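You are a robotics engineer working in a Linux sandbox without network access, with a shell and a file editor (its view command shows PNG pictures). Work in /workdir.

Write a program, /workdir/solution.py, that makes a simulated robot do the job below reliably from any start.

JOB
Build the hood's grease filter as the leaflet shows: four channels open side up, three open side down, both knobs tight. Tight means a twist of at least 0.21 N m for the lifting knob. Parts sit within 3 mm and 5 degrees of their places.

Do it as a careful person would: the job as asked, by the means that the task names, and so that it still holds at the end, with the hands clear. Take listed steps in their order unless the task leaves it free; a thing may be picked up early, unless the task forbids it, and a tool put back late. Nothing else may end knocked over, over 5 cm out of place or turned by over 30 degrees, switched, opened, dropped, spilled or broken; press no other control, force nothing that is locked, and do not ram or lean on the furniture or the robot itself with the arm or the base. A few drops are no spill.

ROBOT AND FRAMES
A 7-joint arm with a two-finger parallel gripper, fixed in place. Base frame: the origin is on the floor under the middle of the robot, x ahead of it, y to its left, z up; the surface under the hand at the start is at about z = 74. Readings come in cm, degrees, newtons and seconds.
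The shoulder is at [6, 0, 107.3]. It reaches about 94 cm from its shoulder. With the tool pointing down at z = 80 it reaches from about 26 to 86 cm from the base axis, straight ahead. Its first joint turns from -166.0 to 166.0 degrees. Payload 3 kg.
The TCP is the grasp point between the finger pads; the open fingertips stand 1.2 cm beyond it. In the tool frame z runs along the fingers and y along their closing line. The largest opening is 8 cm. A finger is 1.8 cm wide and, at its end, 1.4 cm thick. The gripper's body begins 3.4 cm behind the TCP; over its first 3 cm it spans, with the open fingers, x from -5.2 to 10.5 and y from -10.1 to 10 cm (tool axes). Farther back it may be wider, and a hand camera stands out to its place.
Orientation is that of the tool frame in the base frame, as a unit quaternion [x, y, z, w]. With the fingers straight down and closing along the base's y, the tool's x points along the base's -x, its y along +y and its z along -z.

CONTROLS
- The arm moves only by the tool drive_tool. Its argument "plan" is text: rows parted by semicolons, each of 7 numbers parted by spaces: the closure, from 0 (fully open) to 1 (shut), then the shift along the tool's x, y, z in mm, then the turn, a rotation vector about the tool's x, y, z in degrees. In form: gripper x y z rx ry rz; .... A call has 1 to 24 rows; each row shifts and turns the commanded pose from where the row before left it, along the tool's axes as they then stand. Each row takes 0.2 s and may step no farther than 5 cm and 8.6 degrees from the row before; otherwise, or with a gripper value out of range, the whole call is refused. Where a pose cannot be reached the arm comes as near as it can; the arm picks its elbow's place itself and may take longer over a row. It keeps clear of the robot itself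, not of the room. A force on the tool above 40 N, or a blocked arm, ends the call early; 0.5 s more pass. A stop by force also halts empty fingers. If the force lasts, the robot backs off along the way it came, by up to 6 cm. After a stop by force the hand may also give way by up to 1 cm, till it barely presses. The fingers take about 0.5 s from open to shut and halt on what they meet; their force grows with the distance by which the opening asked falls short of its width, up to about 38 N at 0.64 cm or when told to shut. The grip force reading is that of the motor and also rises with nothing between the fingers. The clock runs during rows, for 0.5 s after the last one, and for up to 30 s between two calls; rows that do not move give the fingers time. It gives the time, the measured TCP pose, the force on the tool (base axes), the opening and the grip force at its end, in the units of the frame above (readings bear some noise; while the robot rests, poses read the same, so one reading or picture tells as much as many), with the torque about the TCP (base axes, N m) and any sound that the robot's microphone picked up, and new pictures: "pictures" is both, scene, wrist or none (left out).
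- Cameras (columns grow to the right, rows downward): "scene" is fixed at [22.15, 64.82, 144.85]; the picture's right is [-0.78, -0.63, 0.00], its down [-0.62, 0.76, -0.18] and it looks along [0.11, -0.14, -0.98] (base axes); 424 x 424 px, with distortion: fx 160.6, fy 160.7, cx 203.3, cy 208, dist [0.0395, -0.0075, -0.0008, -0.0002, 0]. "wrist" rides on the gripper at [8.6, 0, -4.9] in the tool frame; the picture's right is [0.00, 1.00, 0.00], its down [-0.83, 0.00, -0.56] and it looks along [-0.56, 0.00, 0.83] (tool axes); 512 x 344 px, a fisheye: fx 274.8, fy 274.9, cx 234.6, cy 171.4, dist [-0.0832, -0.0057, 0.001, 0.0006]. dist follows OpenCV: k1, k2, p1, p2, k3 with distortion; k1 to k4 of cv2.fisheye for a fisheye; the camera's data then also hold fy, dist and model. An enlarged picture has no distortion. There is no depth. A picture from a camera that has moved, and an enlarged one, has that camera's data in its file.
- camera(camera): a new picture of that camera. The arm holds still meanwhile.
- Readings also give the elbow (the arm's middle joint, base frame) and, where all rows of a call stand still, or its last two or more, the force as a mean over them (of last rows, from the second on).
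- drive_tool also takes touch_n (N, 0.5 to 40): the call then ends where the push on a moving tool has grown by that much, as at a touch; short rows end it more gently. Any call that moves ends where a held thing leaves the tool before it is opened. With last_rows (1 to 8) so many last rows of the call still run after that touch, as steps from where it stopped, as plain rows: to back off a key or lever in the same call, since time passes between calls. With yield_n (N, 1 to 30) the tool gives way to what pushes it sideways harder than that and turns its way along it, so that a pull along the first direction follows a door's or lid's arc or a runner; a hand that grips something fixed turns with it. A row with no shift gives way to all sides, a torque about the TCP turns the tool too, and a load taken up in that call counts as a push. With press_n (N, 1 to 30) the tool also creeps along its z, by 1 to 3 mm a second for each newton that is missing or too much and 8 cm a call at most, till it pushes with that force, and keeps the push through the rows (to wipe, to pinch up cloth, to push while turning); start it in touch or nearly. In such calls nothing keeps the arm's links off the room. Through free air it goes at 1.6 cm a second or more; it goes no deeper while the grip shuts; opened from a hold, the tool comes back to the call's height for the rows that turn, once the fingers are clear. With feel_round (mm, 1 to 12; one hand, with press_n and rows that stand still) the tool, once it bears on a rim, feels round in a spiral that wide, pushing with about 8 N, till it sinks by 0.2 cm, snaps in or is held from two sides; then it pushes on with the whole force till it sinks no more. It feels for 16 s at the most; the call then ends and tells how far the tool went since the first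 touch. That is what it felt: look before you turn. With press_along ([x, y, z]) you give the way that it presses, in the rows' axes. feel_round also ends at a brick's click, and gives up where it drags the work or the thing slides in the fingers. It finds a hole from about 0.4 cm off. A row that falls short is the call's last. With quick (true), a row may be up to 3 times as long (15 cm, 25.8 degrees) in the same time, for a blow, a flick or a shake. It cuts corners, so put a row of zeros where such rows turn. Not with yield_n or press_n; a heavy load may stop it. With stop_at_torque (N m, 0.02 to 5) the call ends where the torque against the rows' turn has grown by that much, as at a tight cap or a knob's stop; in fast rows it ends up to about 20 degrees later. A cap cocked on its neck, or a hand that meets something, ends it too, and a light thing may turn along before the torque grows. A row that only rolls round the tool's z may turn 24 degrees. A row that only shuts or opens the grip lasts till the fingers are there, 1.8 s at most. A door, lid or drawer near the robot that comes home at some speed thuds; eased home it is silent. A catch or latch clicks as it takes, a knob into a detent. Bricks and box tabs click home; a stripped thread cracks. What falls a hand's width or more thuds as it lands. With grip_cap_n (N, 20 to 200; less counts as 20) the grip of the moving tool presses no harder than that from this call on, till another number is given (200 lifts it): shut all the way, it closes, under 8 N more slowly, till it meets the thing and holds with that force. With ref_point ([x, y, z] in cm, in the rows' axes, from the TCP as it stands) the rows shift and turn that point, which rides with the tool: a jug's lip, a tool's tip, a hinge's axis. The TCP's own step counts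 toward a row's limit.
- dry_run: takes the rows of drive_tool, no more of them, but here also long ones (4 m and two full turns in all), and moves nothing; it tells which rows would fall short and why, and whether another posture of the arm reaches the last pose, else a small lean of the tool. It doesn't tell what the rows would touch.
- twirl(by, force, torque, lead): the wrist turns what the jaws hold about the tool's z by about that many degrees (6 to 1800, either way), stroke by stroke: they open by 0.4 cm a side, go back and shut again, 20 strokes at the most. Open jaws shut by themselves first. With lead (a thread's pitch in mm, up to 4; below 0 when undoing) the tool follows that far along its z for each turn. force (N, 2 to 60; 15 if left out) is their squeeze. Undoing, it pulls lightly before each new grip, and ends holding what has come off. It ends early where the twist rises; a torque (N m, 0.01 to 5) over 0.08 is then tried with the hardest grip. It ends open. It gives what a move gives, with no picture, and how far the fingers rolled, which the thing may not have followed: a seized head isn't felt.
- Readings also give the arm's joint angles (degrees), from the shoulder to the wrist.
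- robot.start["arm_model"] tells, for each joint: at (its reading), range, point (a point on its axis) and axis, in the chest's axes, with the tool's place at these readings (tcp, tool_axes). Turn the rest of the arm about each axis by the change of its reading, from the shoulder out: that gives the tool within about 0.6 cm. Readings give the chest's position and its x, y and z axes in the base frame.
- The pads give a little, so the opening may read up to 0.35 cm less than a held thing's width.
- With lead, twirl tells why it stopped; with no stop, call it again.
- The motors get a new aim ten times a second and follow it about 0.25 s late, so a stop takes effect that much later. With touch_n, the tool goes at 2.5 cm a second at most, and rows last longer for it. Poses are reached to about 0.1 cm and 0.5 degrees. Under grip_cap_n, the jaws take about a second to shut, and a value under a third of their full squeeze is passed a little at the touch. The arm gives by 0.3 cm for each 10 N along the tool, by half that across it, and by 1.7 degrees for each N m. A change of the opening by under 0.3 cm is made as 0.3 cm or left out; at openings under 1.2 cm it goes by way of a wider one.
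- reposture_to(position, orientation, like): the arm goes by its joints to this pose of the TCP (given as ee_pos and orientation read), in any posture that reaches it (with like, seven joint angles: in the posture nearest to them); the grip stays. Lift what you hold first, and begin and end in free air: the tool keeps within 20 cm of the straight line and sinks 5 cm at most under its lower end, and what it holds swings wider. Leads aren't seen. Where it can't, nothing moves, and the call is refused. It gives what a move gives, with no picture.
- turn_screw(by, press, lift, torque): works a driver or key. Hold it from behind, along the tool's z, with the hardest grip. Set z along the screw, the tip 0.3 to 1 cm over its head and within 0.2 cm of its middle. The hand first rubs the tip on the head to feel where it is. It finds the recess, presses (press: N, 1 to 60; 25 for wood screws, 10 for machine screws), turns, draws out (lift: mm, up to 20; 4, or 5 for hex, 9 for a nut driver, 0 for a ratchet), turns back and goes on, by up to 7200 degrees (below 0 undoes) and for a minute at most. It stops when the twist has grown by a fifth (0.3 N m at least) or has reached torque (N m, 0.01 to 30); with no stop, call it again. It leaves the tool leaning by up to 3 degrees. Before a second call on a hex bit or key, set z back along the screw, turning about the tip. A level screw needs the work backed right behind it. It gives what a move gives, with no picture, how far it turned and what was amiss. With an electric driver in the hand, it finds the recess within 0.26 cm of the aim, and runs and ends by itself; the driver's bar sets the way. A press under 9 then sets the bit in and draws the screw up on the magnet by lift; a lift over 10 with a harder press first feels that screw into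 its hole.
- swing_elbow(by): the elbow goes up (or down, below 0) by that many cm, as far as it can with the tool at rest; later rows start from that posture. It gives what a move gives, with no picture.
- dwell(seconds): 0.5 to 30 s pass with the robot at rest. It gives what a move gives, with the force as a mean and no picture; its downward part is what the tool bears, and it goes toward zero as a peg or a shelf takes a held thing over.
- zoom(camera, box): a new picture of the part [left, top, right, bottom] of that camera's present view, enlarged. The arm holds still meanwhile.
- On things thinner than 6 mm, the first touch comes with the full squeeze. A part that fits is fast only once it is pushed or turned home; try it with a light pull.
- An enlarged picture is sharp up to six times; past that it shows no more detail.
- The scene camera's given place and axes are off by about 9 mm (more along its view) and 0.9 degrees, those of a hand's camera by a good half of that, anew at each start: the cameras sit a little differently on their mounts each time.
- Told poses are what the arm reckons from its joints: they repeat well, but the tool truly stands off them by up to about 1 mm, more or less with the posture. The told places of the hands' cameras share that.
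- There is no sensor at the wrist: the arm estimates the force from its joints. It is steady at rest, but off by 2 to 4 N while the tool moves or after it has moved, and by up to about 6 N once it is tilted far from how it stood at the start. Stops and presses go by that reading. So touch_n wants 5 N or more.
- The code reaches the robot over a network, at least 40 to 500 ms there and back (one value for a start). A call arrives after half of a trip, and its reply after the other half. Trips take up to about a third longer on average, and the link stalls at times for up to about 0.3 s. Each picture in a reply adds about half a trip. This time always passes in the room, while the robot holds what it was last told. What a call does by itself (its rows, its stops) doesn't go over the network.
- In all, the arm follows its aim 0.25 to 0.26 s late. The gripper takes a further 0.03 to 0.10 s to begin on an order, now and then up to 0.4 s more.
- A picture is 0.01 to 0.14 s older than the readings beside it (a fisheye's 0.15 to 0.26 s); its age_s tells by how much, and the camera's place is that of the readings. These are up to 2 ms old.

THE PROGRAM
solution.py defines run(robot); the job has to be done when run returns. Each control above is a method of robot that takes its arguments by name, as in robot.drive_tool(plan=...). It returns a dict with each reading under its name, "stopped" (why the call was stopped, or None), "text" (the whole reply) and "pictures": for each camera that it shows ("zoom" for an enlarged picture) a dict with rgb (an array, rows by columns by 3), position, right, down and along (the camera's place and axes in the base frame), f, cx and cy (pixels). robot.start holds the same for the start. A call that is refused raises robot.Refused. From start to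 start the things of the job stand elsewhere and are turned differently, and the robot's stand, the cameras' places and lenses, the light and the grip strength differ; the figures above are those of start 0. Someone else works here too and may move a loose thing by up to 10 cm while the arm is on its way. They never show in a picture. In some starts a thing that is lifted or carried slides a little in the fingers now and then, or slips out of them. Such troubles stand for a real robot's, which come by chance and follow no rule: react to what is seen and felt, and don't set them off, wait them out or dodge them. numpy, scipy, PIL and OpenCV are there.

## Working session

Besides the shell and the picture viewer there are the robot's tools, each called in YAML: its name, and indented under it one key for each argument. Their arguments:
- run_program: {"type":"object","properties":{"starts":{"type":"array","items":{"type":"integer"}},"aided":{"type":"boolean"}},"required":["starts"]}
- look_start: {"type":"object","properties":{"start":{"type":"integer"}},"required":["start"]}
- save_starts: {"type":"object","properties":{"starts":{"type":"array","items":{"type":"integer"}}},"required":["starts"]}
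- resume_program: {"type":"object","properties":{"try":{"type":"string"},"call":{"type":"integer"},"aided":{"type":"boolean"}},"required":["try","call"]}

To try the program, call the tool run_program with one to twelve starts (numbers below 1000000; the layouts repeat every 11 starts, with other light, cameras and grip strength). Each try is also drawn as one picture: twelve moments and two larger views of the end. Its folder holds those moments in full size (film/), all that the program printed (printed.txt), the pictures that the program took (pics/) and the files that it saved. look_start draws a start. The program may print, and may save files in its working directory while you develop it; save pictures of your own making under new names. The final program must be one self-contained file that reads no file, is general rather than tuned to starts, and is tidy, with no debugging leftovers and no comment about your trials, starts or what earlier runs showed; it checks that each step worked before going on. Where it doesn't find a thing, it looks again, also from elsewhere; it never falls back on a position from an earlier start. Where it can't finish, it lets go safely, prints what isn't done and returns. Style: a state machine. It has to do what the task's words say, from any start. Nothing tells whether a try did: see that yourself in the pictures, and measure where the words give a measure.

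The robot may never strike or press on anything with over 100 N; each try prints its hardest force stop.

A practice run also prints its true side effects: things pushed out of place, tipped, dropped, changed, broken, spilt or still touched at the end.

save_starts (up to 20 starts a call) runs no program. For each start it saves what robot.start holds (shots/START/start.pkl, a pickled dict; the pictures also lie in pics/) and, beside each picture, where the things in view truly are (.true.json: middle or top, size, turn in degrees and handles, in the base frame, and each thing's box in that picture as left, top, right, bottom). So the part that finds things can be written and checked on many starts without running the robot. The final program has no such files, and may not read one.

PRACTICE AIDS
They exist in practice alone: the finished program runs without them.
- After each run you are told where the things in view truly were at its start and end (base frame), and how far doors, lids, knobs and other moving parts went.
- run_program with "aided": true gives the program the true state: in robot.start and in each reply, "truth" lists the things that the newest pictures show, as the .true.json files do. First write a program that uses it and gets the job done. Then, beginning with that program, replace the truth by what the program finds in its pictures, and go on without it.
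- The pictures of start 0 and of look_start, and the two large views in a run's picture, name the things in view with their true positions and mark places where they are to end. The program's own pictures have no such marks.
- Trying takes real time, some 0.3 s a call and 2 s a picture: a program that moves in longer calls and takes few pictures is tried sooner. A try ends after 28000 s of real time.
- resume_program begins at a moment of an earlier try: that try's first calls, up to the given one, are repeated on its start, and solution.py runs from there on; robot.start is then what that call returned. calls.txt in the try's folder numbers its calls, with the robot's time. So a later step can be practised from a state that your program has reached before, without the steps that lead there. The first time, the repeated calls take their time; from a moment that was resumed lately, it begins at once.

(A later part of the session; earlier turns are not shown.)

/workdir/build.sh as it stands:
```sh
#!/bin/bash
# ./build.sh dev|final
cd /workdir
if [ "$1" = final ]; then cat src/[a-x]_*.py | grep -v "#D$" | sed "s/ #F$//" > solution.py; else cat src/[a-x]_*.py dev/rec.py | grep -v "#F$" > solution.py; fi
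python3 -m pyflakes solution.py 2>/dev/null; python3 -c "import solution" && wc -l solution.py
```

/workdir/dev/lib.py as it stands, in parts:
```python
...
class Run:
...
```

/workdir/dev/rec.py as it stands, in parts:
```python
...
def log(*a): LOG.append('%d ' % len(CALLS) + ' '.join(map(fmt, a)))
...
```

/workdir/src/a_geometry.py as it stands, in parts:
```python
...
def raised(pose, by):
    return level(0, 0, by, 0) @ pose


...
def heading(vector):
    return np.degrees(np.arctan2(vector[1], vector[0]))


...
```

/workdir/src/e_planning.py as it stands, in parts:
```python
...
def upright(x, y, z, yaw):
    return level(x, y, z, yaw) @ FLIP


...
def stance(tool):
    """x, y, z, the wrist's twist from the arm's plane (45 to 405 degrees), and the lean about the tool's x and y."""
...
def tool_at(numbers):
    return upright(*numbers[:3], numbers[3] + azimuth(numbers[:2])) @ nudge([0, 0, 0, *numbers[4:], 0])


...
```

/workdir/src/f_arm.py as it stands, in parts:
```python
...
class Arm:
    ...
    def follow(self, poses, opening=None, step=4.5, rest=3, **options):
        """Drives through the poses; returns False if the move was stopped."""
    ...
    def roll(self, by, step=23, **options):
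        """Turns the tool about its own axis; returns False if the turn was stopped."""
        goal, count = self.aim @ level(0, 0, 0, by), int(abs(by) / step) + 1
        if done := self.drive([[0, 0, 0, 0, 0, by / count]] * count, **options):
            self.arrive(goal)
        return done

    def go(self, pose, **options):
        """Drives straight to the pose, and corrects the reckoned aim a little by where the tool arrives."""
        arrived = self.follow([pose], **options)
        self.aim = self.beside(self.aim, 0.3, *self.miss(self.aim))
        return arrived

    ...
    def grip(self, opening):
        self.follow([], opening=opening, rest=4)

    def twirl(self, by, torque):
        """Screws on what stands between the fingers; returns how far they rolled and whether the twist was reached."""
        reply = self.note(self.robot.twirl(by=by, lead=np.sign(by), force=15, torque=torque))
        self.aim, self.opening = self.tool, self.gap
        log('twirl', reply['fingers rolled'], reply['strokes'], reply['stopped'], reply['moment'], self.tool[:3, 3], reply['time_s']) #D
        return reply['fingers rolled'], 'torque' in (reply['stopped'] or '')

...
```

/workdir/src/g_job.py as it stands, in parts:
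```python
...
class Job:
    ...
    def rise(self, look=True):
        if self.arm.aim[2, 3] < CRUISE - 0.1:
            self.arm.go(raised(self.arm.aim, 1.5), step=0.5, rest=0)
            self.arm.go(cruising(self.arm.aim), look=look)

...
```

```bash
cd /workdir; cat $(ls -d runs/*_start32 | tail -1)/log.txt | cut -c1-260
```

```text
1 push 222 [21.40 29.23 81.29] 2.88 34.80 [-0.80 -1.20 1.60] [-0.08 -0.46 0.18] [42.70 2.80 18.20 167.70 -4.30 9.70 -39.20] 829.10 None
2 first 100 [21.41 29.22 81.26] 2.88 34.80 [-0.80 -1.20 2.80] [-0.04 -0.02 0.03] [53.60 2.80 8.30 167.60 0.10 9.70 79.90] 830.90 None
5 back 340 [21.48 29.28 80.74] 3.87 0.10 [-0.70 0.70 0.10] [-0.26 -0.06 0.11] [28.60 5.00 29.50 166.90 -13.80 9.50 -150.70] 836.50 None
6 shut 340 [21.49 29.28 80.75] 2.97 18.00 [-0.30 0.70 0.40] [-0.27 -0.08 0.09] [28.60 5.00 29.50 166.90 -13.80 9.50 -150.70] 838.80 None
7 STOP drive_tool stopped in row 8: the torque grew by the amount asked; the commanded pose is now the measured one
7 roll 213 [21.38 29.21 80.72] 2.97 17.40 [-1.10 -1.40 0.00] [-0.20 -0.01 0.13] [46.40 4.30 14.00 167.40 -6.10 8.60 -28.70] 841.20 stopped in row 8: the torque grew by the amount asked; the commanded pose is now the measured one
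10 back 340 [21.40 29.29 80.81] 3.96 0.10 [-0.80 -0.20 -0.40] [-0.30 -0.05 0.11] [23.40 5.20 33.60 167.00 -19.00 9.00 -146.40] 845.60 None
11 shut 340 [21.40 29.28 80.80] 2.95 18.10 [-1.00 0.20 -0.80] [-0.28 -0.06 0.11] [23.40 5.20 33.50 167.00 -19.10 9.10 -146.30] 847.80 None
12 STOP drive_tool stopped in row 11: the torque grew by the amount asked; the commanded pose is now the measured one
12 roll 124 [21.36 29.24 80.73] 2.95 17.30 [-1.00 -0.30 -0.10] [-0.13 -0.16 0.06] [54.50 4.10 7.00 167.50 -2.60 8.30 57.60] 850.70 stopped in row 11: the torque grew by the amount asked; the commanded pose is now the measured one
15 back 340 [21.37 29.25 80.75] 3.96 0.00 [-0.80 0.50 -1.00] [-0.23 0.08 0.05] [15.20 6.00 40.30 166.70 -24.40 9.40 -142.80] 855.90 None
16 shut 340 [21.37 29.24 80.75] 2.95 20.60 [-0.90 0.50 -0.90] [-0.23 0.07 0.05] [15.20 6.00 40.30 166.70 -24.50 9.40 -142.80] 857.90 None
17 STOP drive_tool stopped in row 11: the torque grew by the amount asked; the commanded pose is now the measured one
17 roll 100 [21.38 29.23 80.68] 2.95 21.10 [-0.60 -0.20 0.30] [-0.27 0.05 0.13] [52.20 4.30 8.80 167.40 -4.20 8.50 82.70] 861.90 stopped in row 11: the torque grew by the amount asked; the commanded pose is now the measured one
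20 back 340 [21.39 29.26 80.84] 3.94 0.00 [-0.90 0.70 0.20] [-0.37 -0.06 0.03] [7.40 6.80 47.10 166.20 -28.50 10.60 -139.90] 867.30 None
21 shut 340 [21.39 29.26 80.84] 2.95 20.70 [-0.70 0.70 0.50] [-0.39 -0.04 0.03] [7.40 6.80 47.10 166.20 -28.50 10.60 -139.90] 869.30 None
22 STOP drive_tool stopped in row 3: the torque grew by the amount asked; the commanded pose is now the measured one
22 roll 302 [21.40 29.25 80.83] 2.95 20.80 [-0.20 0.60 0.20] [-0.30 0.04 0.05] [14.80 5.90 41.10 166.70 -22.50 9.80 -105.90] 870.50 stopped in row 3: the torque grew by the amount asked; the commanded pose is now the measured one
25 back 340 [21.41 29.27 80.84] 3.94 0.10 [-0.60 1.20 0.10] [-0.41 -0.02 0.00] [6.90 6.90 47.30 166.20 -29.30 10.60 -138.90] 874.20 None
26 shut 340 [21.41 29.27 80.85] 2.88 20.70 [-0.70 1.30 0.10] [-0.42 -0.03 0.01] [6.90 6.90 47.30 166.20 -29.40 10.60 -138.80] 876.20 None
27 roll 99 [21.34 29.25 80.76] 2.88 20.50 [-5.50 2.20 -1.30] [-0.10 -0.23 0.06] [49.20 4.20 11.40 167.70 -6.40 8.00 85.30] 879.40 None
30 back 340 [21.40 29.27 80.76] 3.89 0.10 [0.00 0.30 -0.40] [-0.21 0.04 0.21] [1.30 8.20 51.30 165.60 -35.80 11.30 -134.30] 885.00 None
31 shut 340 [21.41 29.27 80.76] 2.88 17.40 [-0.40 0.30 -0.60] [-0.23 0.00 0.23] [1.30 8.20 51.30 165.60 -35.80 11.30 -134.30] 887.10 None
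32 roll 100 [21.37 29.22 80.71] 2.88 20.20 [-4.60 3.00 -0.40] [-0.29 -0.17 0.07] [45.80 4.30 14.40 167.60 -7.40 8.00 85.50] 890.40 None
35 back 340 [21.44 29.24 80.82] 3.87 0.10 [-1.30 0.20 -1.00] [-0.26 -0.20 -0.11] [0.00 8.40 52.40 165.70 -35.40 11.10 -135.20] 895.80 None
36 shut 340 [21.38 29.18 80.83] 2.86 19.90 [-0.90 0.20 -0.30] [-0.16 -0.12 -0.08] [-0.10 8.30 52.50 165.80 -35.40 11.00 -135.20] 897.80 None
37 STOP drive_tool stopped in row 3: the torque grew by the amount asked; the commanded pose is now the measured one
37 roll 285 [21.37 29.22 80.81] 2.86 20.60 [-2.20 2.10 0.10] [-0.28 -0.14 0.05] [12.30 6.20 42.80 166.80 -25.70 9.40 -86.70] 899.40 stopped in row 3: the torque grew by the amount asked; the commanded pose is now the measured one
40 back 340 [21.39 29.25 80.83] 3.87 0.00 [-1.30 0.60 -0.50] [-0.24 -0.07 0.13] [-0.40 8.50 52.80 165.70 -36.20 11.10 -134.40] 903.20 None
41 shut 340 [21.41 29.23 80.83] 2.93 17.60 [-1.50 0.80 -0.80] [-0.29 -0.02 0.10] [-0.50 8.50 52.80 165.70 -36.10 11.20 -134.50] 905.50 None
42 roll 100 [21.39 29.22 80.76] 2.90 20.90 [-2.10 0.10 -0.10] [-0.26 0.12 -0.13] [45.10 4.30 14.90 167.40 -8.50 8.70 86.10] 908.80 None
45 back 340 [21.41 29.21 80.82] 3.92 0.00 [-1.30 0.60 0.00] [-0.45 -0.08 0.07] [0.10 8.30 52.50 165.70 -35.40 11.40 -135.00] 914.20 None
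46 shut 340 [21.40 29.22 80.82] 2.90 20.80 [-1.10 1.10 0.00] [-0.45 -0.20 0.10] [0.10 8.30 52.50 165.60 -35.40 11.40 -135.00] 916.20 None
47 roll 100 [21.41 29.22 80.75] 2.90 20.50 [-1.60 -0.60 -0.70] [-0.20 -0.25 0.15] [44.90 4.30 15.40 167.50 -6.60 8.30 84.60] 920.20 None
50 back 340 [21.40 29.22 80.78] 3.92 0.10 [-0.60 0.00 -0.40] [-0.27 -0.19 -0.03] [0.20 8.60 52.10 165.60 -36.60 11.20 -134.20] 925.60 None
51 shut 340 [21.40 29.22 80.78] 2.90 20.50 [-0.70 -0.30 -0.30] [-0.19 -0.09 -0.05] [0.10 8.60 52.10 165.60 -36.60 11.20 -134.10] 927.80 None
52 STOP drive_tool stopped in row 3: the torque grew by the amount asked; the commanded pose is now the measured one
52 roll 324 [21.40 29.22 80.77] 2.90 21.20 [-0.80 -0.80 0.50] [-0.22 -0.13 0.07] [3.70 7.80 49.40 166.00 -33.40 10.50 -120.10] 928.90 stopped in row 3: the torque grew by the amount asked; the commanded pose is now the measured one
55 back 260 [21.41 29.21 80.75] 3.92 0.00 [0.00 0.00 0.50] [-0.23 -0.01 0.00] [17.30 5.90 38.40 166.80 -23.10 9.10 -64.10] 932.70 None
56 shut 260 [21.42 29.21 80.75] 2.90 35.40 [0.30 0.00 0.50] [-0.21 -0.01 0.00] [17.40 5.90 38.40 166.80 -23.10 9.20 -64.10] 934.50 None
57 fine 256 [21.41 29.21 80.75] 2.90 35.00 [-0.20 0.00 -0.20] [-0.27 -0.09 0.01] [18.20 5.80 37.70 166.90 -22.60 9.10 -60.50] 935.50 None
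58 fine 252 [21.41 29.21 80.75] 2.90 34.70 [-0.90 -0.20 -0.10] [-0.17 -0.13 0.02] [19.00 5.70 37.00 166.90 -22.10 9.10 -56.90] 936.50 None
59 fine 249 [21.41 29.21 80.75] 2.90 35.20 [0.00 -0.40 1.00] [-0.13 0.01 0.06] [19.80 5.60 36.40 166.90 -21.60 9.00 -53.30] 937.50 None
60 fine 244 [21.41 29.18 80.75] 2.90 35.10 [1.10 1.90 -1.50] [-0.17 -0.07 0.05] [20.60 5.50 35.70 167.00 -21.10 8.90 -49.40] 938.50 None
61 fine 240 [21.39 29.17 80.74] 2.90 35.30 [0.70 1.60 -3.50] [-0.25 0.21 0.02] [21.40 5.40 35.00 167.10 -20.70 8.80 -45.60] 939.50 None
62 fine 236 [21.39 29.18 80.74] 2.90 34.70 [-1.60 -2.50 -1.40] [-0.13 0.11 0.05] [22.10 5.40 34.40 167.10 -20.30 8.80 -42.00] 940.50 None
63 fine 232 [21.39 29.18 80.74] 2.90 34.80 [-1.80 -2.50 -1.00] [-0.11 0.01 0.12] [22.80 5.30 33.80 167.10 -19.90 8.80 -38.30] 941.50 None
64 fine 228 [21.39 29.18 80.73] 2.90 35.50 [-2.10 -2.10 -1.70] [-0.17 -0.04 0.01] [23.60 5.30 33.10 167.10 -19.50 8.80 -34.70] 942.50 None
65 fine 224 [21.39 29.18 80.73] 2.90 34.40 [-3.80 -1.20 -2.00] [-0.31 -0.12 0.02] [24.40 5.20 32.50 167.10 -19.10 8.80 -30.90] 943.60 None
66 fine 220 [21.39 29.18 80.73] 2.90 35.20 [-2.40 -3.70 -0.90] [-0.04 0.00 0.01] [25.10 5.20 31.90 167.20 -18.70 8.80 -27.30] 944.60 None
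67 fine 216 [21.39 29.18 80.73] 2.90 35.40 [-3.20 -3.40 -1.70] [-0.07 -0.16 0.00] [25.80 5.10 31.30 167.20 -18.30 8.80 -23.50] 945.60 None
68 fine 212 [21.38 29.18 80.73] 2.90 35.50 [-2.20 -3.10 -1.40] [-0.10 -0.07 0.08] [26.50 5.10 30.70 167.20 -18.00 8.70 -19.80] 946.60 None
69 open 212 [21.43 29.28 80.83] 3.92 0.10 [-1.00 0.10 -0.70] [-0.22 -0.17 0.01] [26.30 4.90 31.10 167.10 -17.00 9.00 -20.00] 948.00 None
71 real time 183.52 robot time 950.60 NoneType: None
```

```bash
cd /workdir; cat > tmp/s1.py <<'E'
def L(t): log(t, '%.0f' % stance(arm.tool)[3], arm.tool[:3, 3], arm.gap, arm.reply['grasp_force'], arm.reply['wrist_force'], arm.reply['moment'], arm.reply['joint angles'], arm.reply['time_s'], arm.reply['stopped'])
arm.aim = upright(*arm.tool[:3, 3], heading(arm.tool[:, 0])); place = np.r_[arm.tool[:2, 3], 80.8]
arm.go(raised(arm.aim, -0.1), rest=0); L('push')
arm.roll(stance(arm.aim)[3] - 100); L('first')
for k in range(7):
    arm.grip(3.9); arm.roll(stance(arm.aim)[3] - 340)
    arm.go(tool_at(np.r_[place, 340, 0, 0]), step=0.3, rest=1, touch_n=7)
    arm.follow([], opening=0, rest=4, grip_cap_n=20)
    done = arm.roll(240, stop_at_torque=0.3); L('roll')
arm.follow([], opening=3.9, rest=4, grip_cap_n=200)
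stops = 0
for k in range(7):
    arm.roll(stance(arm.aim)[3] - 290); arm.go(tool_at(np.r_[place, 290, 0, 0]), step=0.3, rest=1, touch_n=7); L('back')
    d, reached = arm.twirl(130, 0.3); L('twirled'); log(arm.reply['text'].replace('\n', ' | ')[-200:]); stops += reached
    if stops == 2: break
arm.grip(3.9); arm.roll(stance(arm.aim)[3] - 260); arm.go(tool_at(np.r_[place, 260, 0, 0]), step=0.3, rest=1, touch_n=7); L('back')
arm.follow([], opening=0, rest=5); L('shut')
for k in range(12): arm.roll(1, step=2.1); L('fine')
arm.grip(3.9); L('open'); job.rise()
E
python3 dev/mk.py 018_start32 348 tmp/s1.py
```

```text
['run', 'tighten'] 11 None [21.39, 29.25, 81.28]
```

resume_program:
  try: "018_start32"
  call: 348

```text
start 32: the program ran to its end; ended at 1008 s after 78 calls; force stops 0; side effects: none; picture: runs/022_start32/film.png
truly, at the start (base frame, cm): 
truly, at the end (base frame, cm): filter frame middle [29.2, 36.7, 77.2], turned 134.0 degrees; baffle channel middle [31.4, 34.5, 75.1], turned -46.0 degrees; baffle channel middle [35.5, 30.3, 75.1], turned -46.0 degrees; baffle channel middle [27.1, 39.0, 75.1], turned 134.0 degrees; baffle channel middle [22.9, 43.3, 75.1], turned -46.0 degrees; baffle channel middle [33.3, 32.3, 77.2], turned -46.0 degrees; baffle channel middle [25.1, 41.1, 77.2], turned -46.0 degrees; baffle channel middle [29.1, 36.6, 77.2], turned 134.0 degrees; spacer comb middle [24.9, 32.6, 76.7], turned -46.0 degrees; end rail middle [36.4, 43.8, 78.6], turned -46.0 degrees; spacer comb middle [33.6, 40.9, 76.7], turned -46.0 degrees; end rail middle [21.9, 29.8, 78.5], turned 134.0 degrees; lifting knob middle [21.4, 29.2, 79.9], turned -174.0 degrees; lifting knob middle [71.8, 12.4, 74.9], turned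 -108.0 degrees
```

```bash
cd /workdir; cat $(ls -d runs/*_start32 | tail -1)/log.txt | cut -c1-230
```

```text
1 push 222 [21.40 29.23 81.29] 2.88 34.80 [-1.40 0.50 1.80] [-0.18 -0.22 0.19] [42.70 2.80 18.20 167.70 -4.40 9.70 -39.10] 829.20 None
2 first 100 [21.41 29.23 81.26] 2.88 34.80 [-1.40 -3.70 3.60] [-0.05 -0.07 0.14] [53.60 2.80 8.30 167.60 0.10 9.90 79.70] 831.00 None
7 roll 100 [21.38 29.26 80.72] 2.95 16.90 [-1.80 -2.00 -0.60] [-0.15 -0.02 -0.06] [58.70 4.20 3.40 167.50 0.10 8.40 79.90] 842.10 None
12 STOP drive_tool stopped in row 4: the torque grew by the amount asked; the commanded pose is now the measured one
12 roll 285 [21.39 29.27 80.79] 2.90 20.90 [-1.30 -0.10 -0.10] [-0.11 -0.17 0.06] [33.60 4.50 25.30 167.30 -11.20 8.90 -97.10] 850.70 stopped in row 4: the torque grew by the amount asked; the commanded pose is now the measured on
17 roll 100 [21.44 29.20 80.69] 2.86 17.80 [0.00 0.90 -0.60] [-0.18 -0.12 -0.01] [58.00 4.20 3.50 167.60 -2.50 8.20 82.00] 861.90 None
22 roll 100 [21.44 29.22 80.74] 2.86 20.60 [-1.20 1.90 -3.80] [-0.36 -0.12 0.02] [57.00 4.10 4.50 167.50 -2.40 8.50 81.80] 874.00 None
27 STOP drive_tool stopped in row 4: the torque grew by the amount asked; the commanded pose is now the measured one
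27 roll 274 [21.40 29.26 80.77] 2.88 17.20 [-0.80 0.20 1.50] [-0.21 0.01 0.19] [34.60 4.50 24.00 167.30 -13.10 8.80 -84.70] 883.80 stopped in row 4: the torque grew by the amount asked; the commanded pose is now the measured one
32 STOP drive_tool stopped in row 10: the torque grew by the amount asked; the commanded pose is now the measured one
32 roll 170 [21.43 29.24 80.73] 2.90 20.70 [-0.30 -1.80 0.00] [-0.12 -0.11 0.09] [46.40 4.30 13.80 167.40 -7.10 8.60 15.10] 892.70 stopped in row 10: the torque grew by the amount asked; the commanded pose is now the measured one
37 roll 100 [21.41 29.22 80.71] 2.88 20.20 [0.40 1.70 -4.70] [-0.20 0.13 -0.01] [52.20 4.20 8.80 167.60 -4.30 8.30 82.90] 904.40 None
40 back 290 [21.40 29.23 80.79] 3.89 0.10 [-0.80 -0.40 -0.40] [-0.22 0.00 0.12] [26.70 4.90 30.90 167.10 -17.20 9.20 -97.80] 910.40 None
41 twirl 130.00 2 None [-0.17 -0.12 0.09] [21.39 29.23 80.77] 917.90
41 twirled 160 [21.39 29.23 80.77] 4.51 0.10 [-1.70 0.10 -0.40] [-0.17 -0.12 0.09] [46.30 4.20 14.00 167.40 -6.90 8.60 24.90] 917.90 None
41  14.0, 167.4, -6.9, 8.6, 24.9] | elbow: [11.71, 8.78, 138.23] | chest position: [0.0, 0.0, 107.3] | chest axes: [[1.0, 0.0, 0.0], [0.0, 1.0, 0.0], [0.0, 0.0, 1.0]] | fingers rolled: 130.0 | strokes: 2
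43 back 290 [21.36 29.23 80.78] 4.51 0.10 [-0.40 -0.40 0.10] [-0.26 -0.12 -0.01] [24.20 5.10 32.90 167.00 -19.10 9.20 -96.30] 920.70 None
44 twirl 130.00 2 None [-0.32 -0.08 -0.06] [21.43 29.25 80.82] 928.60
44 twirled 160 [21.43 29.25 80.82] 4.55 0.10 [-0.90 0.40 0.70] [-0.32 -0.08 -0.06] [43.70 4.10 16.30 167.40 -7.80 8.70 25.60] 928.60 None
44 , 16.3, 167.4, -7.8, 8.7, 25.6] | elbow: [11.79, 8.71, 138.3] | chest position: [0.0, 0.0, 107.3] | chest axes: [[1.0, 0.0, 0.0], [0.0, 1.0, 0.0], [0.0, 0.0, 1.0]] | fingers rolled: 130.0 | strokes: 2
46 back 290 [21.39 29.22 80.81] 4.55 0.10 [-1.70 0.60 -0.20] [-0.28 -0.18 0.01] [21.30 5.20 35.20 167.10 -20.40 8.80 -95.60] 931.50 None
47 twirl 130.00 2 None [-0.37 0.11 0.06] [21.33 29.26 80.71] 939.30
47 twirled 160 [21.33 29.26 80.71] 4.51 0.00 [0.00 0.80 0.40] [-0.37 0.11 0.06] [43.20 4.50 16.60 167.40 -9.30 8.40 26.60] 939.30 None
47 , 16.6, 167.4, -9.3, 8.4, 26.6] | elbow: [11.88, 8.8, 138.21] | chest position: [0.0, 0.0, 107.3] | chest axes: [[1.0, 0.0, 0.0], [0.0, 1.0, 0.0], [0.0, 0.0, 1.0]] | fingers rolled: 130.0 | strokes: 2
49 back 290 [21.45 29.15 80.80] 4.51 0.00 [-1.70 -0.20 0.50] [-0.08 -0.19 -0.01] [19.00 5.40 37.20 167.00 -21.30 9.10 -95.10] 942.10 None
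50 twirl 130.00 2 None [-0.18 -0.02 -0.04] [21.37 29.16 80.88] 950.50
50 twirled 160 [21.37 29.16 80.88] 4.51 0.10 [0.30 0.50 0.10] [-0.18 -0.02 -0.04] [40.40 4.00 19.30 167.60 -8.70 8.90 26.10] 950.50 None
50 , 19.3, 167.6, -8.7, 8.9, 26.1] | elbow: [11.79, 8.5, 138.29] | chest position: [0.0, 0.0, 107.3] | chest axes: [[1.0, 0.0, 0.0], [0.0, 1.0, 0.0], [0.0, 0.0, 1.0]] | fingers rolled: 130.0 | strokes: 2
52 back 290 [21.41 29.19 80.74] 4.51 0.00 [0.30 0.10 -0.90] [-0.40 0.07 0.03] [18.90 5.70 37.20 166.70 -22.40 9.50 -94.10] 953.40 None
53 twirl 130.00 2 None [-0.13 -0.05 0.09] [21.33 29.21 80.76] 961.30
53 twirled 160 [21.33 29.21 80.76] 4.55 0.00 [-0.30 -0.10 -0.70] [-0.13 -0.05 0.09] [41.10 4.40 18.70 167.60 -8.20 8.10 25.80] 961.30 None
53 , 18.7, 167.6, -8.2, 8.1, 25.8] | elbow: [11.89, 8.71, 138.2] | chest position: [0.0, 0.0, 107.3] | chest axes: [[1.0, 0.0, 0.0], [0.0, 1.0, 0.0], [0.0, 0.0, 1.0]] | fingers rolled: 130.0 | strokes: 2
55 back 290 [21.44 29.27 80.76] 4.55 0.10 [-0.30 -0.20 0.70] [-0.15 0.06 -0.01] [17.60 5.80 38.20 166.60 -23.40 9.60 -93.50] 964.10 None
56 twirl 130.00 2 None [-0.29 -0.01 -0.02] [21.33 29.01 80.70] 972.20
56 twirled 160 [21.33 29.01 80.70] 4.49 0.10 [0.40 -0.20 -0.30] [-0.29 -0.01 -0.02] [39.90 4.30 19.20 167.80 -11.30 8.10 28.00] 972.20 None
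56  19.2, 167.8, -11.3, 8.1, 28.0] | elbow: [12.09, 8.6, 138.19] | chest position: [0.0, 0.0, 107.3] | chest axes: [[1.0, 0.0, 0.0], [0.0, 1.0, 0.0], [0.0, 0.0, 1.0]] | fingers rolled: 130.0 | strokes: 2
58 back 290 [21.42 29.25 80.87] 4.49 0.10 [0.60 -0.50 -0.50] [-0.17 0.06 -0.07] [16.00 5.60 40.00 166.70 -23.00 9.90 -93.80] 975.00 None
59 twirl 23.00 2 the twist at the wrist rose to the torque asked for [-0.33 0.04 -0.02] [21.37 29.17 80.85] 988.00
59 twirled 267 [21.37 29.17 80.85] 4.55 0.10 [-0.30 -0.10 0.30] [-0.33 0.04 -0.02] [19.90 5.20 36.80 167.00 -19.80 9.40 -72.70] 988.00 the twist at the wrist rose to the torque asked for
59 | chest position: [0.0, 0.0, 107.3] | chest axes: [[1.0, 0.0, 0.0], [0.0, 1.0, 0.0], [0.0, 0.0, 1.0]] | fingers rolled: 23.0 | strokes: 2 | stopped: the twist at the wrist rose to the torque asked for
62 back 260 [21.45 29.26 80.82] 3.85 0.00 [-0.80 -0.60 0.40] [-0.30 -0.01 -0.03] [21.20 5.20 35.70 166.90 -19.10 9.50 -66.60] 991.40 None
63 shut 260 [21.44 29.23 80.83] 2.86 35.00 [0.70 -0.60 0.10] [-0.40 0.34 0.16] [21.20 5.20 35.60 167.00 -19.30 9.40 -66.50] 993.20 None
64 fine 260 [21.44 29.23 80.83] 2.86 35.10 [-1.80 -1.60 3.50] [-0.34 0.30 0.03] [21.40 5.20 35.40 167.00 -19.40 9.30 -66.00] 994.00 None
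65 fine 259 [21.44 29.23 80.83] 2.86 35.30 [-0.40 -0.90 1.30] [-0.18 -0.18 0.28] [21.50 5.20 35.30 167.00 -19.20 9.30 -65.10] 994.90 None
66 fine 258 [21.43 29.24 80.83] 2.86 34.90 [0.60 -0.10 0.80] [-0.58 0.34 0.19] [21.70 5.20 35.10 167.00 -19.20 9.30 -64.20] 995.70 None
67 fine 257 [21.43 29.24 80.83] 2.86 34.80 [-1.60 -0.90 3.80] [-0.18 -0.28 0.27] [21.90 5.10 35.00 167.00 -19.10 9.30 -63.30] 996.50 None
68 fine 256 [21.43 29.24 80.83] 2.86 35.30 [-1.30 0.10 2.20] [-0.52 0.25 0.14] [22.10 5.10 34.80 167.00 -19.00 9.30 -62.20] 997.30 None
69 fine 255 [21.43 29.24 80.83] 2.86 35.40 [1.10 -0.40 0.20] [-0.29 0.23 0.36] [22.30 5.10 34.70 167.00 -18.90 9.30 -61.40] 998.10 None
70 fine 254 [21.43 29.24 80.83] 2.88 35.50 [1.60 -0.40 0.10] [-0.10 0.03 0.44] [22.50 5.10 34.50 167.00 -18.80 9.30 -60.40] 998.90 None
71 fine 253 [21.43 29.24 80.83] 2.88 35.40 [0.00 -0.60 1.40] [-0.11 -0.16 0.39] [22.70 5.10 34.40 167.00 -18.70 9.40 -59.50] 999.70 None
72 fine 252 [21.42 29.25 80.83] 2.88 35.00 [0.30 -0.70 1.70] [-0.18 -0.10 0.39] [22.90 5.10 34.20 167.00 -18.60 9.40 -58.60] 1000.50 None
73 fine 251 [21.42 29.25 80.83] 2.88 35.10 [-0.10 -1.10 2.60] [-0.18 -0.12 0.41] [23.10 5.10 34.00 167.00 -18.60 9.40 -57.60] 1001.30 None
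74 fine 250 [21.42 29.26 80.83] 2.88 35.10 [-0.70 -0.80 -0.20] [-0.06 -0.17 0.49] [22.30 5.10 35.00 167.10 -16.50 9.10 -58.50] 1002.10 None
75 fine 249 [21.41 29.27 80.82] 2.90 34.80 [-2.00 -1.50 7.80] [-0.38 0.09 0.42] [22.70 5.10 34.60 167.10 -16.90 9.10 -57.10] 1002.90 None
76 open 249 [21.41 29.27 80.83] 3.89 0.00 [-0.30 0.10 -0.50] [-0.25 0.08 0.08] [22.80 5.10 34.50 167.10 -16.90 9.00 -57.00] 1005.00 None
78 real time 332.69 robot time 1007.60 NoneType: None
```

```bash
cd /workdir; grep -H -E "LOST|passed its limit" runs/01[3-8]*/log.txt | grep -v -E "start(27|32)" | cut -c1-230; grep -H "verify" runs/018_start{24,25,26,29,30,31}/log.txt | awk '{print}' | grep -n "" | awk -F: '($1%13==12||$1%13==0)' | cut -c1-150; grep -c . runs/018_start28/log.txt; sed -n '30,90p' runs/018_start28/log.txt | cut -c1-200
```

```text
runs/013_start14/log.txt:257 STOP drive_tool stopped in row 7: the force on the tool passed its limit at 40 N (the readings are from after the stop); the commanded pose is now the measured one
runs/016_start22/log.txt:110 LOST [16.28 77.01 83.98 163.84 -74.27 -0.18] [6.28 35.09 9.98 128.18 -126.28 -0.23] None
runs/016_start23/log.txt:75 LOST [19.77 55.99 83.96 70.04 -165.82 -0.36] [-21.19 -8.22 9.96 129.52 -124.87 -0.33] stopped in row 5: the held thing left the tool; the commanded pose is now the measured one
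runs/016_start23/log.txt:90 LOST [52.85 20.07 83.98 67.13 -167.01 -0.18] [27.64 -9.12 9.98 127.35 -127.14 -0.17] None
runs/018_start24/log.txt:38 STOP drive_tool stopped in row 24: the force on the tool passed its limit at 44 N (the readings are from after the stop); the commanded pose is now the measured one
runs/018_start25/log.txt:293 STOP drive_tool stopped in row 9: the force on the tool passed its limit at 40 N (the readings are from after the stop); the commanded pose is now the measured one
runs/018_start28/log.txt:68 LOST [54.88 5.96 83.98 121.39 -131.97 0.18] [7.07 -2.33 9.98 126.97 -126.63 0.23] stopped in row 2: the held thing left the tool; the commanded pose is now the measured one
runs/018_start31/log.txt:208 STOP drive_tool stopped in row 1: the force on the tool passed its limit at 40 N (the readings are from after the stop); the commanded pose is now the measured one
runs/018_start31/log.txt:284 LOST [41.39 -9.37 84.08 41.70 -174.87 0.54] [-6.35 -30.37 10.08 46.63 -173.63 0.55] stopped in row 6: the held thing left the tool; the commanded pose is now the measured one
12:runs/018_start24/log.txt:308 verify d[0.08 0.03 -0.04 0.00 0.00 0.00] 0.10 0.88
13:runs/018_start24/log.txt:335 verify d[0.03 -0.04 0.02 0.00 0.00 0.00] 0.05 0.86
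25:runs/018_start25/log.txt:305 verify d[0.15 -0.07 0.04 0.00 0.00 0.00] 0.17 0.87
26:runs/018_start25/log.txt:339 verify d[0.02 -0.06 -0.04 0.00 0.00 0.00] 0.07 0.86
38:runs/018_start26/log.txt:292 verify d[0.08 -0.04 -0.12 0.00 0.00 0.00] 0.15 0.85
39:runs/018_start26/log.txt:333 verify d[0.05 -0.03 -0.01 0.00 0.00 0.00] 0.06 0.87
51:runs/018_start29/log.txt:310 verify d[0.05 -0.02 -0.10 0.00 0.00 0.00] 0.11 0.85
52:runs/018_start29/log.txt:342 verify d[-0.01 -0.07 -0.00 0.00 0.00 0.00] 0.07 0.87
64:runs/018_start30/log.txt:324 verify d[0.09 0.01 -0.07 0.00 0.00 0.00] 0.11 0.88
65:runs/018_start30/log.txt:354 verify d[0.02 -0.03 -0.03 0.00 0.00 0.00] 0.05 0.87
77:runs/018_start31/log.txt:317 verify d[0.07 0.01 -0.08 0.00 0.00 0.00] 0.10 0.84
78:runs/018_start31/log.txt:345 verify d[0.02 0.02 -0.03 0.00 0.00 0.00] 0.05 0.87
158
66 held d[0.12 -0.02 -0.03 0.05 -2.22 -0.24] 0.66
66 == CARRY 1
67 held d[0.06 0.01 0.18 0.46 0.69 0.01] 0.81
67 frame d[-0.15 -0.03 0.00 0.00 0.00 -0.33] [0.85]
67 == INSERT 1
68 STOP drive_tool stopped in row 2: the held thing left the tool; the commanded pose is now the measured one
68 inserted channel (open side up) [9.00 0.00 0.30] 8.22 d[0.12 0.06 -8.21 0.08 -0.10 -0.17] [-1.60 2.30 0.50]
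68 LOST [54.88 5.96 83.98 121.39 -131.97 0.18] [7.07 -2.33 9.98 126.97 -126.63 0.23] stopped in row 2: the held thing left the tool; the commanded pose is now the measured one
69 SETBACK The channel (open side up) slipped out of the fingers.
69 == SURVEY 1
75 parts 0.79  rail[ 60.3 -19. ]0.37 down)[41.3 -9.2]0.36 down)[ 42.3 -24.9]0.35 down)[45.7 36.3]0.33 e up)[42.7 50.1]0.32  comb[58.7 42.5]0.29  comb[64.9 38.7]0.27  rail[ 79.3 -23.7]0.20 e up)[51.8 6
75 == CHOOSE 1
75 == PICK 1
76 again channel (open side up) d[0.00 0.31 0.00 0.00 0.00 0.26] 0.24
78 again channel (open side up) d[-0.04 0.66 0.00 0.00 0.00 -2.45] -0.28
78 SETBACK The channel (open side up) is not where it was.
80 == SURVEY 1
86 parts 0.82  rail[ 60.3 -19. ]0.37 down)[41.3 -9.2]0.36 down)[ 42.3 -24.9]0.36 down)[45.7 36.3]0.33 e up)[38.8 45. ]0.31  comb[58.7 42.5]0.30  comb[64.9 38.7]0.27 e up)[51.7 63.5]0.25  rail[ 79.3 -2
86 == CHOOSE 1
86 == PICK 1
87 again channel (open side up) d[-0.02 0.21 0.00 0.00 0.00 0.14] 0.28
89 again channel (open side up) d[-0.01 -0.05 0.00 0.00 0.00 -0.11] 0.28
93 gripped 0.22 37.00 d[0.01 0.05 0.10 0.10 0.13 -0.18]
95 held d[0.03 0.02 0.18 0.64 0.27 -0.36] 0.64
95 == CARRY 1
96 held d[0.06 0.02 -0.06 1.08 -1.58 -0.15] 0.76
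96 frame d[0.04 -0.00 0.00 0.00 0.00 0.01] [0.83]
96 == INSERT 1
98 inserted channel (open side up) [9.00 0.00 0.30] 5.82 d[-0.28 0.06 -5.81 0.21 0.16 -0.00] [-0.40 1.90 -1.50]
99 STOP drive_tool stopped in row 3: it sank and bears again, or is held from two sides; the commanded pose is now the measured one
99 FELT 4.04 d[-0.34 0.02 -4.03 3.51 7.57 -0.29]
100 FELT 3.50 d[-0.48 0.07 -3.49 4.25 7.45 0.59]
101 SETBACK The channel (open side up) did not go in.
103 == CARRY 1
104 held d[0.23 0.03 -0.32 1.26 -8.05 -0.01] 0.73
104 frame d[-0.04 0.02 0.00 0.00 0.00 0.09] [0.83]
104 == INSERT 1
106 inserted channel (open side up) [9.00 0.00 0.30] 5.26 d[-0.77 0.08 -5.21 0.10 0.14 -0.20] [-0.50 2.00 0.50]
107 STOP drive_tool stopped in row 3: it sank and bears again, or is held from two sides; the commanded pose is now the measured one
107 FELT 3.58 d[-0.91 0.04 -3.49 0.97 8.38 0.39]
108 FELT 3.38 d[-0.82 -0.10 -3.30 1.35 8.45 -0.05]
109 SETBACK The channel (open side up) did not go in.
111 == CARRY 1
112 held d[0.48 0.03 -0.65 1.42 -15.50 -0.07] 0.63
112 frame d[0.08 0.07 0.00 0.00 0.00 0.04] [0.83]
112 == INSERT 1
114 inserted channel (open side up) [9.00 0.00 0.30] 5.38 d[-1.39 0.11 -5.19 0.18 0.02 -0.16] [-0.90 1.70 0.40]
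115 STOP drive_tool stopped in row 3: it sank and bears again, or is held from two sides; the commanded pose is now the measured one
115 FELT 3.79 d[-1.40 0.22 -3.54 1.03 2.12 -0.59]
116 FELT 3.42 d[-1.33 0.32 -3.17 1.63 1.88 3.91]
117 SETBACK The channel (open side up) did not go in.
119 == CARRY 1
119 == PUT_DOWN 1
119 park [46.40 -19.06 74.00 0.00 0.00 180.00]
125 == CHOOSE 1
125 == PICK 1
126 again channel (open side up) d[-0.20 -0.16 0.00 0.00 0.00 0.45] 0.40
128 again channel (open side up) d[0.01 0.05 0.00 0.00 0.00 -0.46] 0.41
131 gripped 0.22 36.90 d[-0.07 0.02 0.07 -0.11 0.11 -0.13]
133 held d[-0.04 -0.00 -0.09 -0.02 -1.42 -0.26] 0.73
133 == CARRY 1
```

```bash
cd /workdir; cat > tmp/q.py <<'E'
exec(open('/workdir/dev/lib.py').read())
for name,c in (('018_start24',38),('018_start25',293),('018_start31',208)):
    R=Run(name)
    for n in range(c-2,c+3):
        nm,k,r,st=R.calls[n-1]
        print(n,st['state'][1:],{q:v for q,v in k.items() if q!='plan'},len(k.get('plan','').split(';')),k.get('plan','').split(';')[0],r['ee_pos'],r['finger_gap'],r['wrist_force'],r['moment'],r['time_s'],(r['stopped'] or '')[:70])
    print(''.join(l for l in open(R.dir+'/log.txt') if c-3<=int(l.split()[0] if l.split() and l.split()[0].isdigit() else -99)<=c+4))
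E
python3 tmp/q.py | cut -c1-290; grep -h -E "inserted|FELT" runs/018_start{24,25,26,29,30,31}/log.txt | grep -B1 FELT | cut -c1-150
```

```text
36 ['insert'] {} 3 1.000 0.247 0.054 0.344 -0.052 -0.021 0.171 [40.11, 16.17, 80.31] 0.22 [-0.4, 0.3, -0.6] [-0.09, 0.14, 0.04] 113.0 
37 ['insert'] {} 3 1.000 0.239 0.114 0.164 -0.052 -0.021 0.171 [40.07, 16.13, 80.28] 0.22 [0.9, 0.0, -1.2] [-0.04, 0.3, -0.01] 114.3 
38 ['insert'] {'touch_n': 7} 24 1.000 0.002 -0.014 1.963 0.000 0.000 0.000 [40.1, 16.11, 75.83] 0.22 [-0.2, -0.2, -0.1] [-0.02, 0.14, -0.01] 120.0 stopped in row 24: the force on the tool passed its limit at 44 N (the
39 ['insert', 'let_go'] {} 4 0.844 0.000 0.000 0.000 0.000 0.000 0.000 [40.11, 16.1, 75.83] 1.22 [0.3, -0.3, 1.2] [-0.01, 0.16, 0.02] 121.7 
40 ['verify', 'rise'] {} 3 0.844 -0.005 0.036 -5.000 0.000 0.000 0.000 [40.07, 16.09, 77.38] 1.22 [0.1, -0.3, -1.2] [-0.01, 0.04, -0.1] 123.0 
38 STOP drive_tool stopped in row 24: the force on the tool passed its limit at 44 N (the readings are from after the stop); the commanded pose is now the measured one
38 inserted channel (open side up) [-9.00 0.00 0.30] -0.05 d[0.02 -0.00 0.05 -0.31 -0.08 0.04] [-0.20 -0.20 -0.10]
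39 == VERIFY 0
41 verify d[0.08 0.17 0.19 2.03 -0.26 0.42] 0.34 0.88
41 == CHOOSE 1
41 == PICK 1
42 again channel (open side up) d[0.01 -0.10 0.00 0.00 0.00 0.21] 0.32

291 ['insert'] {} 3 1.000 -0.403 0.320 -0.050 -0.059 -0.056 -0.166 [26.45, 30.79, 82.79] 2.85 [0.8, -0.2, 0.6] [-0.02, -0.03, 0.05] 743.3 
292 ['insert'] {} 3 1.000 0.331 0.160 -0.048 -0.059 -0.056 -0.166 [26.42, 30.7, 82.83] 2.85 [0.1, 0.0, 1.0] [0.02, 0.02, 0.07] 744.7 
293 ['insert'] {'touch_n': 7} 18 1.000 -0.004 0.007 1.933 0.000 0.000 0.000 [26.39, 30.61, 81.39] 2.85 [-0.7, -0.5, 0.6] [0.03, -0.06, 0.08] 747.3 stopped in row 9: the force on the tool passed its limit at 40 N (the 
294 ['tighten'] {'by': 720, 'lead': np.int64(1), 'force': 15, 'torque': 0.3} 1  [26.43, 30.51, 81.24] 4.49 [0.1, -0.9, 1.4] [-0.01, 0.02, -0.02] 797.5 
295 ['tighten'] {} 4 0.439 -1.011 0.170 5.410 -0.664 0.643 -0.004 [26.36, 30.57, 80.63] 4.49 [0.0, -0.1, 2.1] [0.09, -0.03, 0.13] 799.0 
293 STOP drive_tool stopped in row 9: the force on the tool passed its limit at 40 N (the readings are from after the stop); the commanded pose is now the measured one
293 inserted lifting knob [0.00 -10.80 5.00] 0.09 d[0.10 0.08 -0.59 0.08 -0.32 -0.14] [-0.70 -0.50 0.60]
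293 == TIGHTEN 11
294 twirl 720.00 6 None [-0.01 0.02 -0.02] [26.43 30.51 81.24] 797.50
296 twirl 720.00 6 None [0.03 -0.07 0.03] [26.43 30.53 80.38] 850.10

206 ['pick'] {} 3 0.400 0.394 -0.041 -0.000 -0.009 0.137 -0.062 [43.41, 46.0, 79.11] 4.78 [0.3, -0.2, 1.0] [0.04, 0.07, -0.02] 565.7 
207 ['pick'] {'touch_n': 7} 17 0.400 0.000 -0.000 2.500 0.000 0.000 0.000 [43.43, 46.0, 75.65] 4.78 [1.1, 0.6, 1.6] [-0.18, 0.18, -0.09] 570.0 
208 ['pick', 'take'] {} 4 1.000 0.000 0.000 0.000 0.000 0.000 0.000 [43.44, 46.0, 75.62] 3.97 [0.9, 0.6, 1.8] [-0.24, 0.02, 0.02] 571.2 stopped in row 1: the force on the tool passed its limit at 40 N (the 
209 ['pick', 'take', 'rise'] {} 3 1.000 0.022 -0.029 -5.000 0.000 0.000 0.000 [43.39, 45.98, 77.04] 3.97 [0.2, 0.4, 0.0] [0.03, 0.1, -0.04] 572.8 
210 ['pick', 'take', 'rise'] {'pictures': 'wrist'} 5 1.000 0.171 -0.175 -34.519 0.000 0.000 0.000 [43.43, 45.97, 84.0] 3.97 [0.9, 0.3, -0.4] [-0.05, 0.29, -0.13] 574.7 
208 STOP drive_tool stopped in row 1: the force on the tool passed its limit at 40 N (the readings are from after the stop); the commanded pose is now the measured one
208 gripped 3.97 39.20 d[0.03 -0.05 -0.04 -0.21 0.24 0.10]
210 held d[0.03 0.02 -0.07 -0.53 -0.70 0.38] 0.77
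210 == CARRY 8
211 held d[0.02 0.03 -0.01 -0.66 -0.15 0.31] 0.64
211 frame d[0.04 -0.04 0.00 0.00 0.00 -0.24] [0.86]
211 == INSERT 8

63 inserted channel (open side up) [9.00 0.00 0.30] 0.88 d[-0.06 0.10 -0.88 0.08 -0.62 -0.44] [-0.90 0.10 -0.90]
64 FELT 0.04 d[-0.35 -0.19 -0.03 0.97 -0.32 -0.05]
--
112 inserted channel (open side up) [3.00 0.00 0.30] 0.56 d[-0.07 0.09 -0.56 -0.21 -0.50 0.24] [0.10 -1.10 -0.40]
113 FELT -0.03 d[-0.34 0.22 0.06 0.27 0.11 -1.31]
--
40 inserted channel (open side up) [-9.00 0.00 0.30] 0.66 d[0.01 -0.00 -0.66 0.06 0.10 -0.35] [1.20 -0.50 1.60]
41 FELT -0.15 d[0.15 0.34 0.15 -0.44 -0.19 0.53]
--
36 inserted channel (open side up) [-9.00 0.00 0.30] 0.83 d[-0.02 -0.13 -0.83 0.06 -0.03 -0.11] [-1.30 -1.30 0.10]
37 FELT -0.04 d[-0.14 0.06 0.04 -0.43 0.11 0.62]
--
285 inserted end rail [0.00 10.10 4.10] 2.42 d[-0.05 -0.01 -2.42 -0.25 -0.40 0.01] [-2.10 1.10 -2.20]
286 FELT -0.01 d[0.23 -0.13 0.01 -0.13 -0.52 0.13]
--
267 inserted end rail [0.00 10.10 4.10] 2.49 d[-0.01 -0.06 -2.49 -0.07 -0.23 0.05] [-0.30 0.60 0.20]
268 FELT -0.01 d[-0.16 0.09 0.01 0.06 -0.12 -3.27]
```

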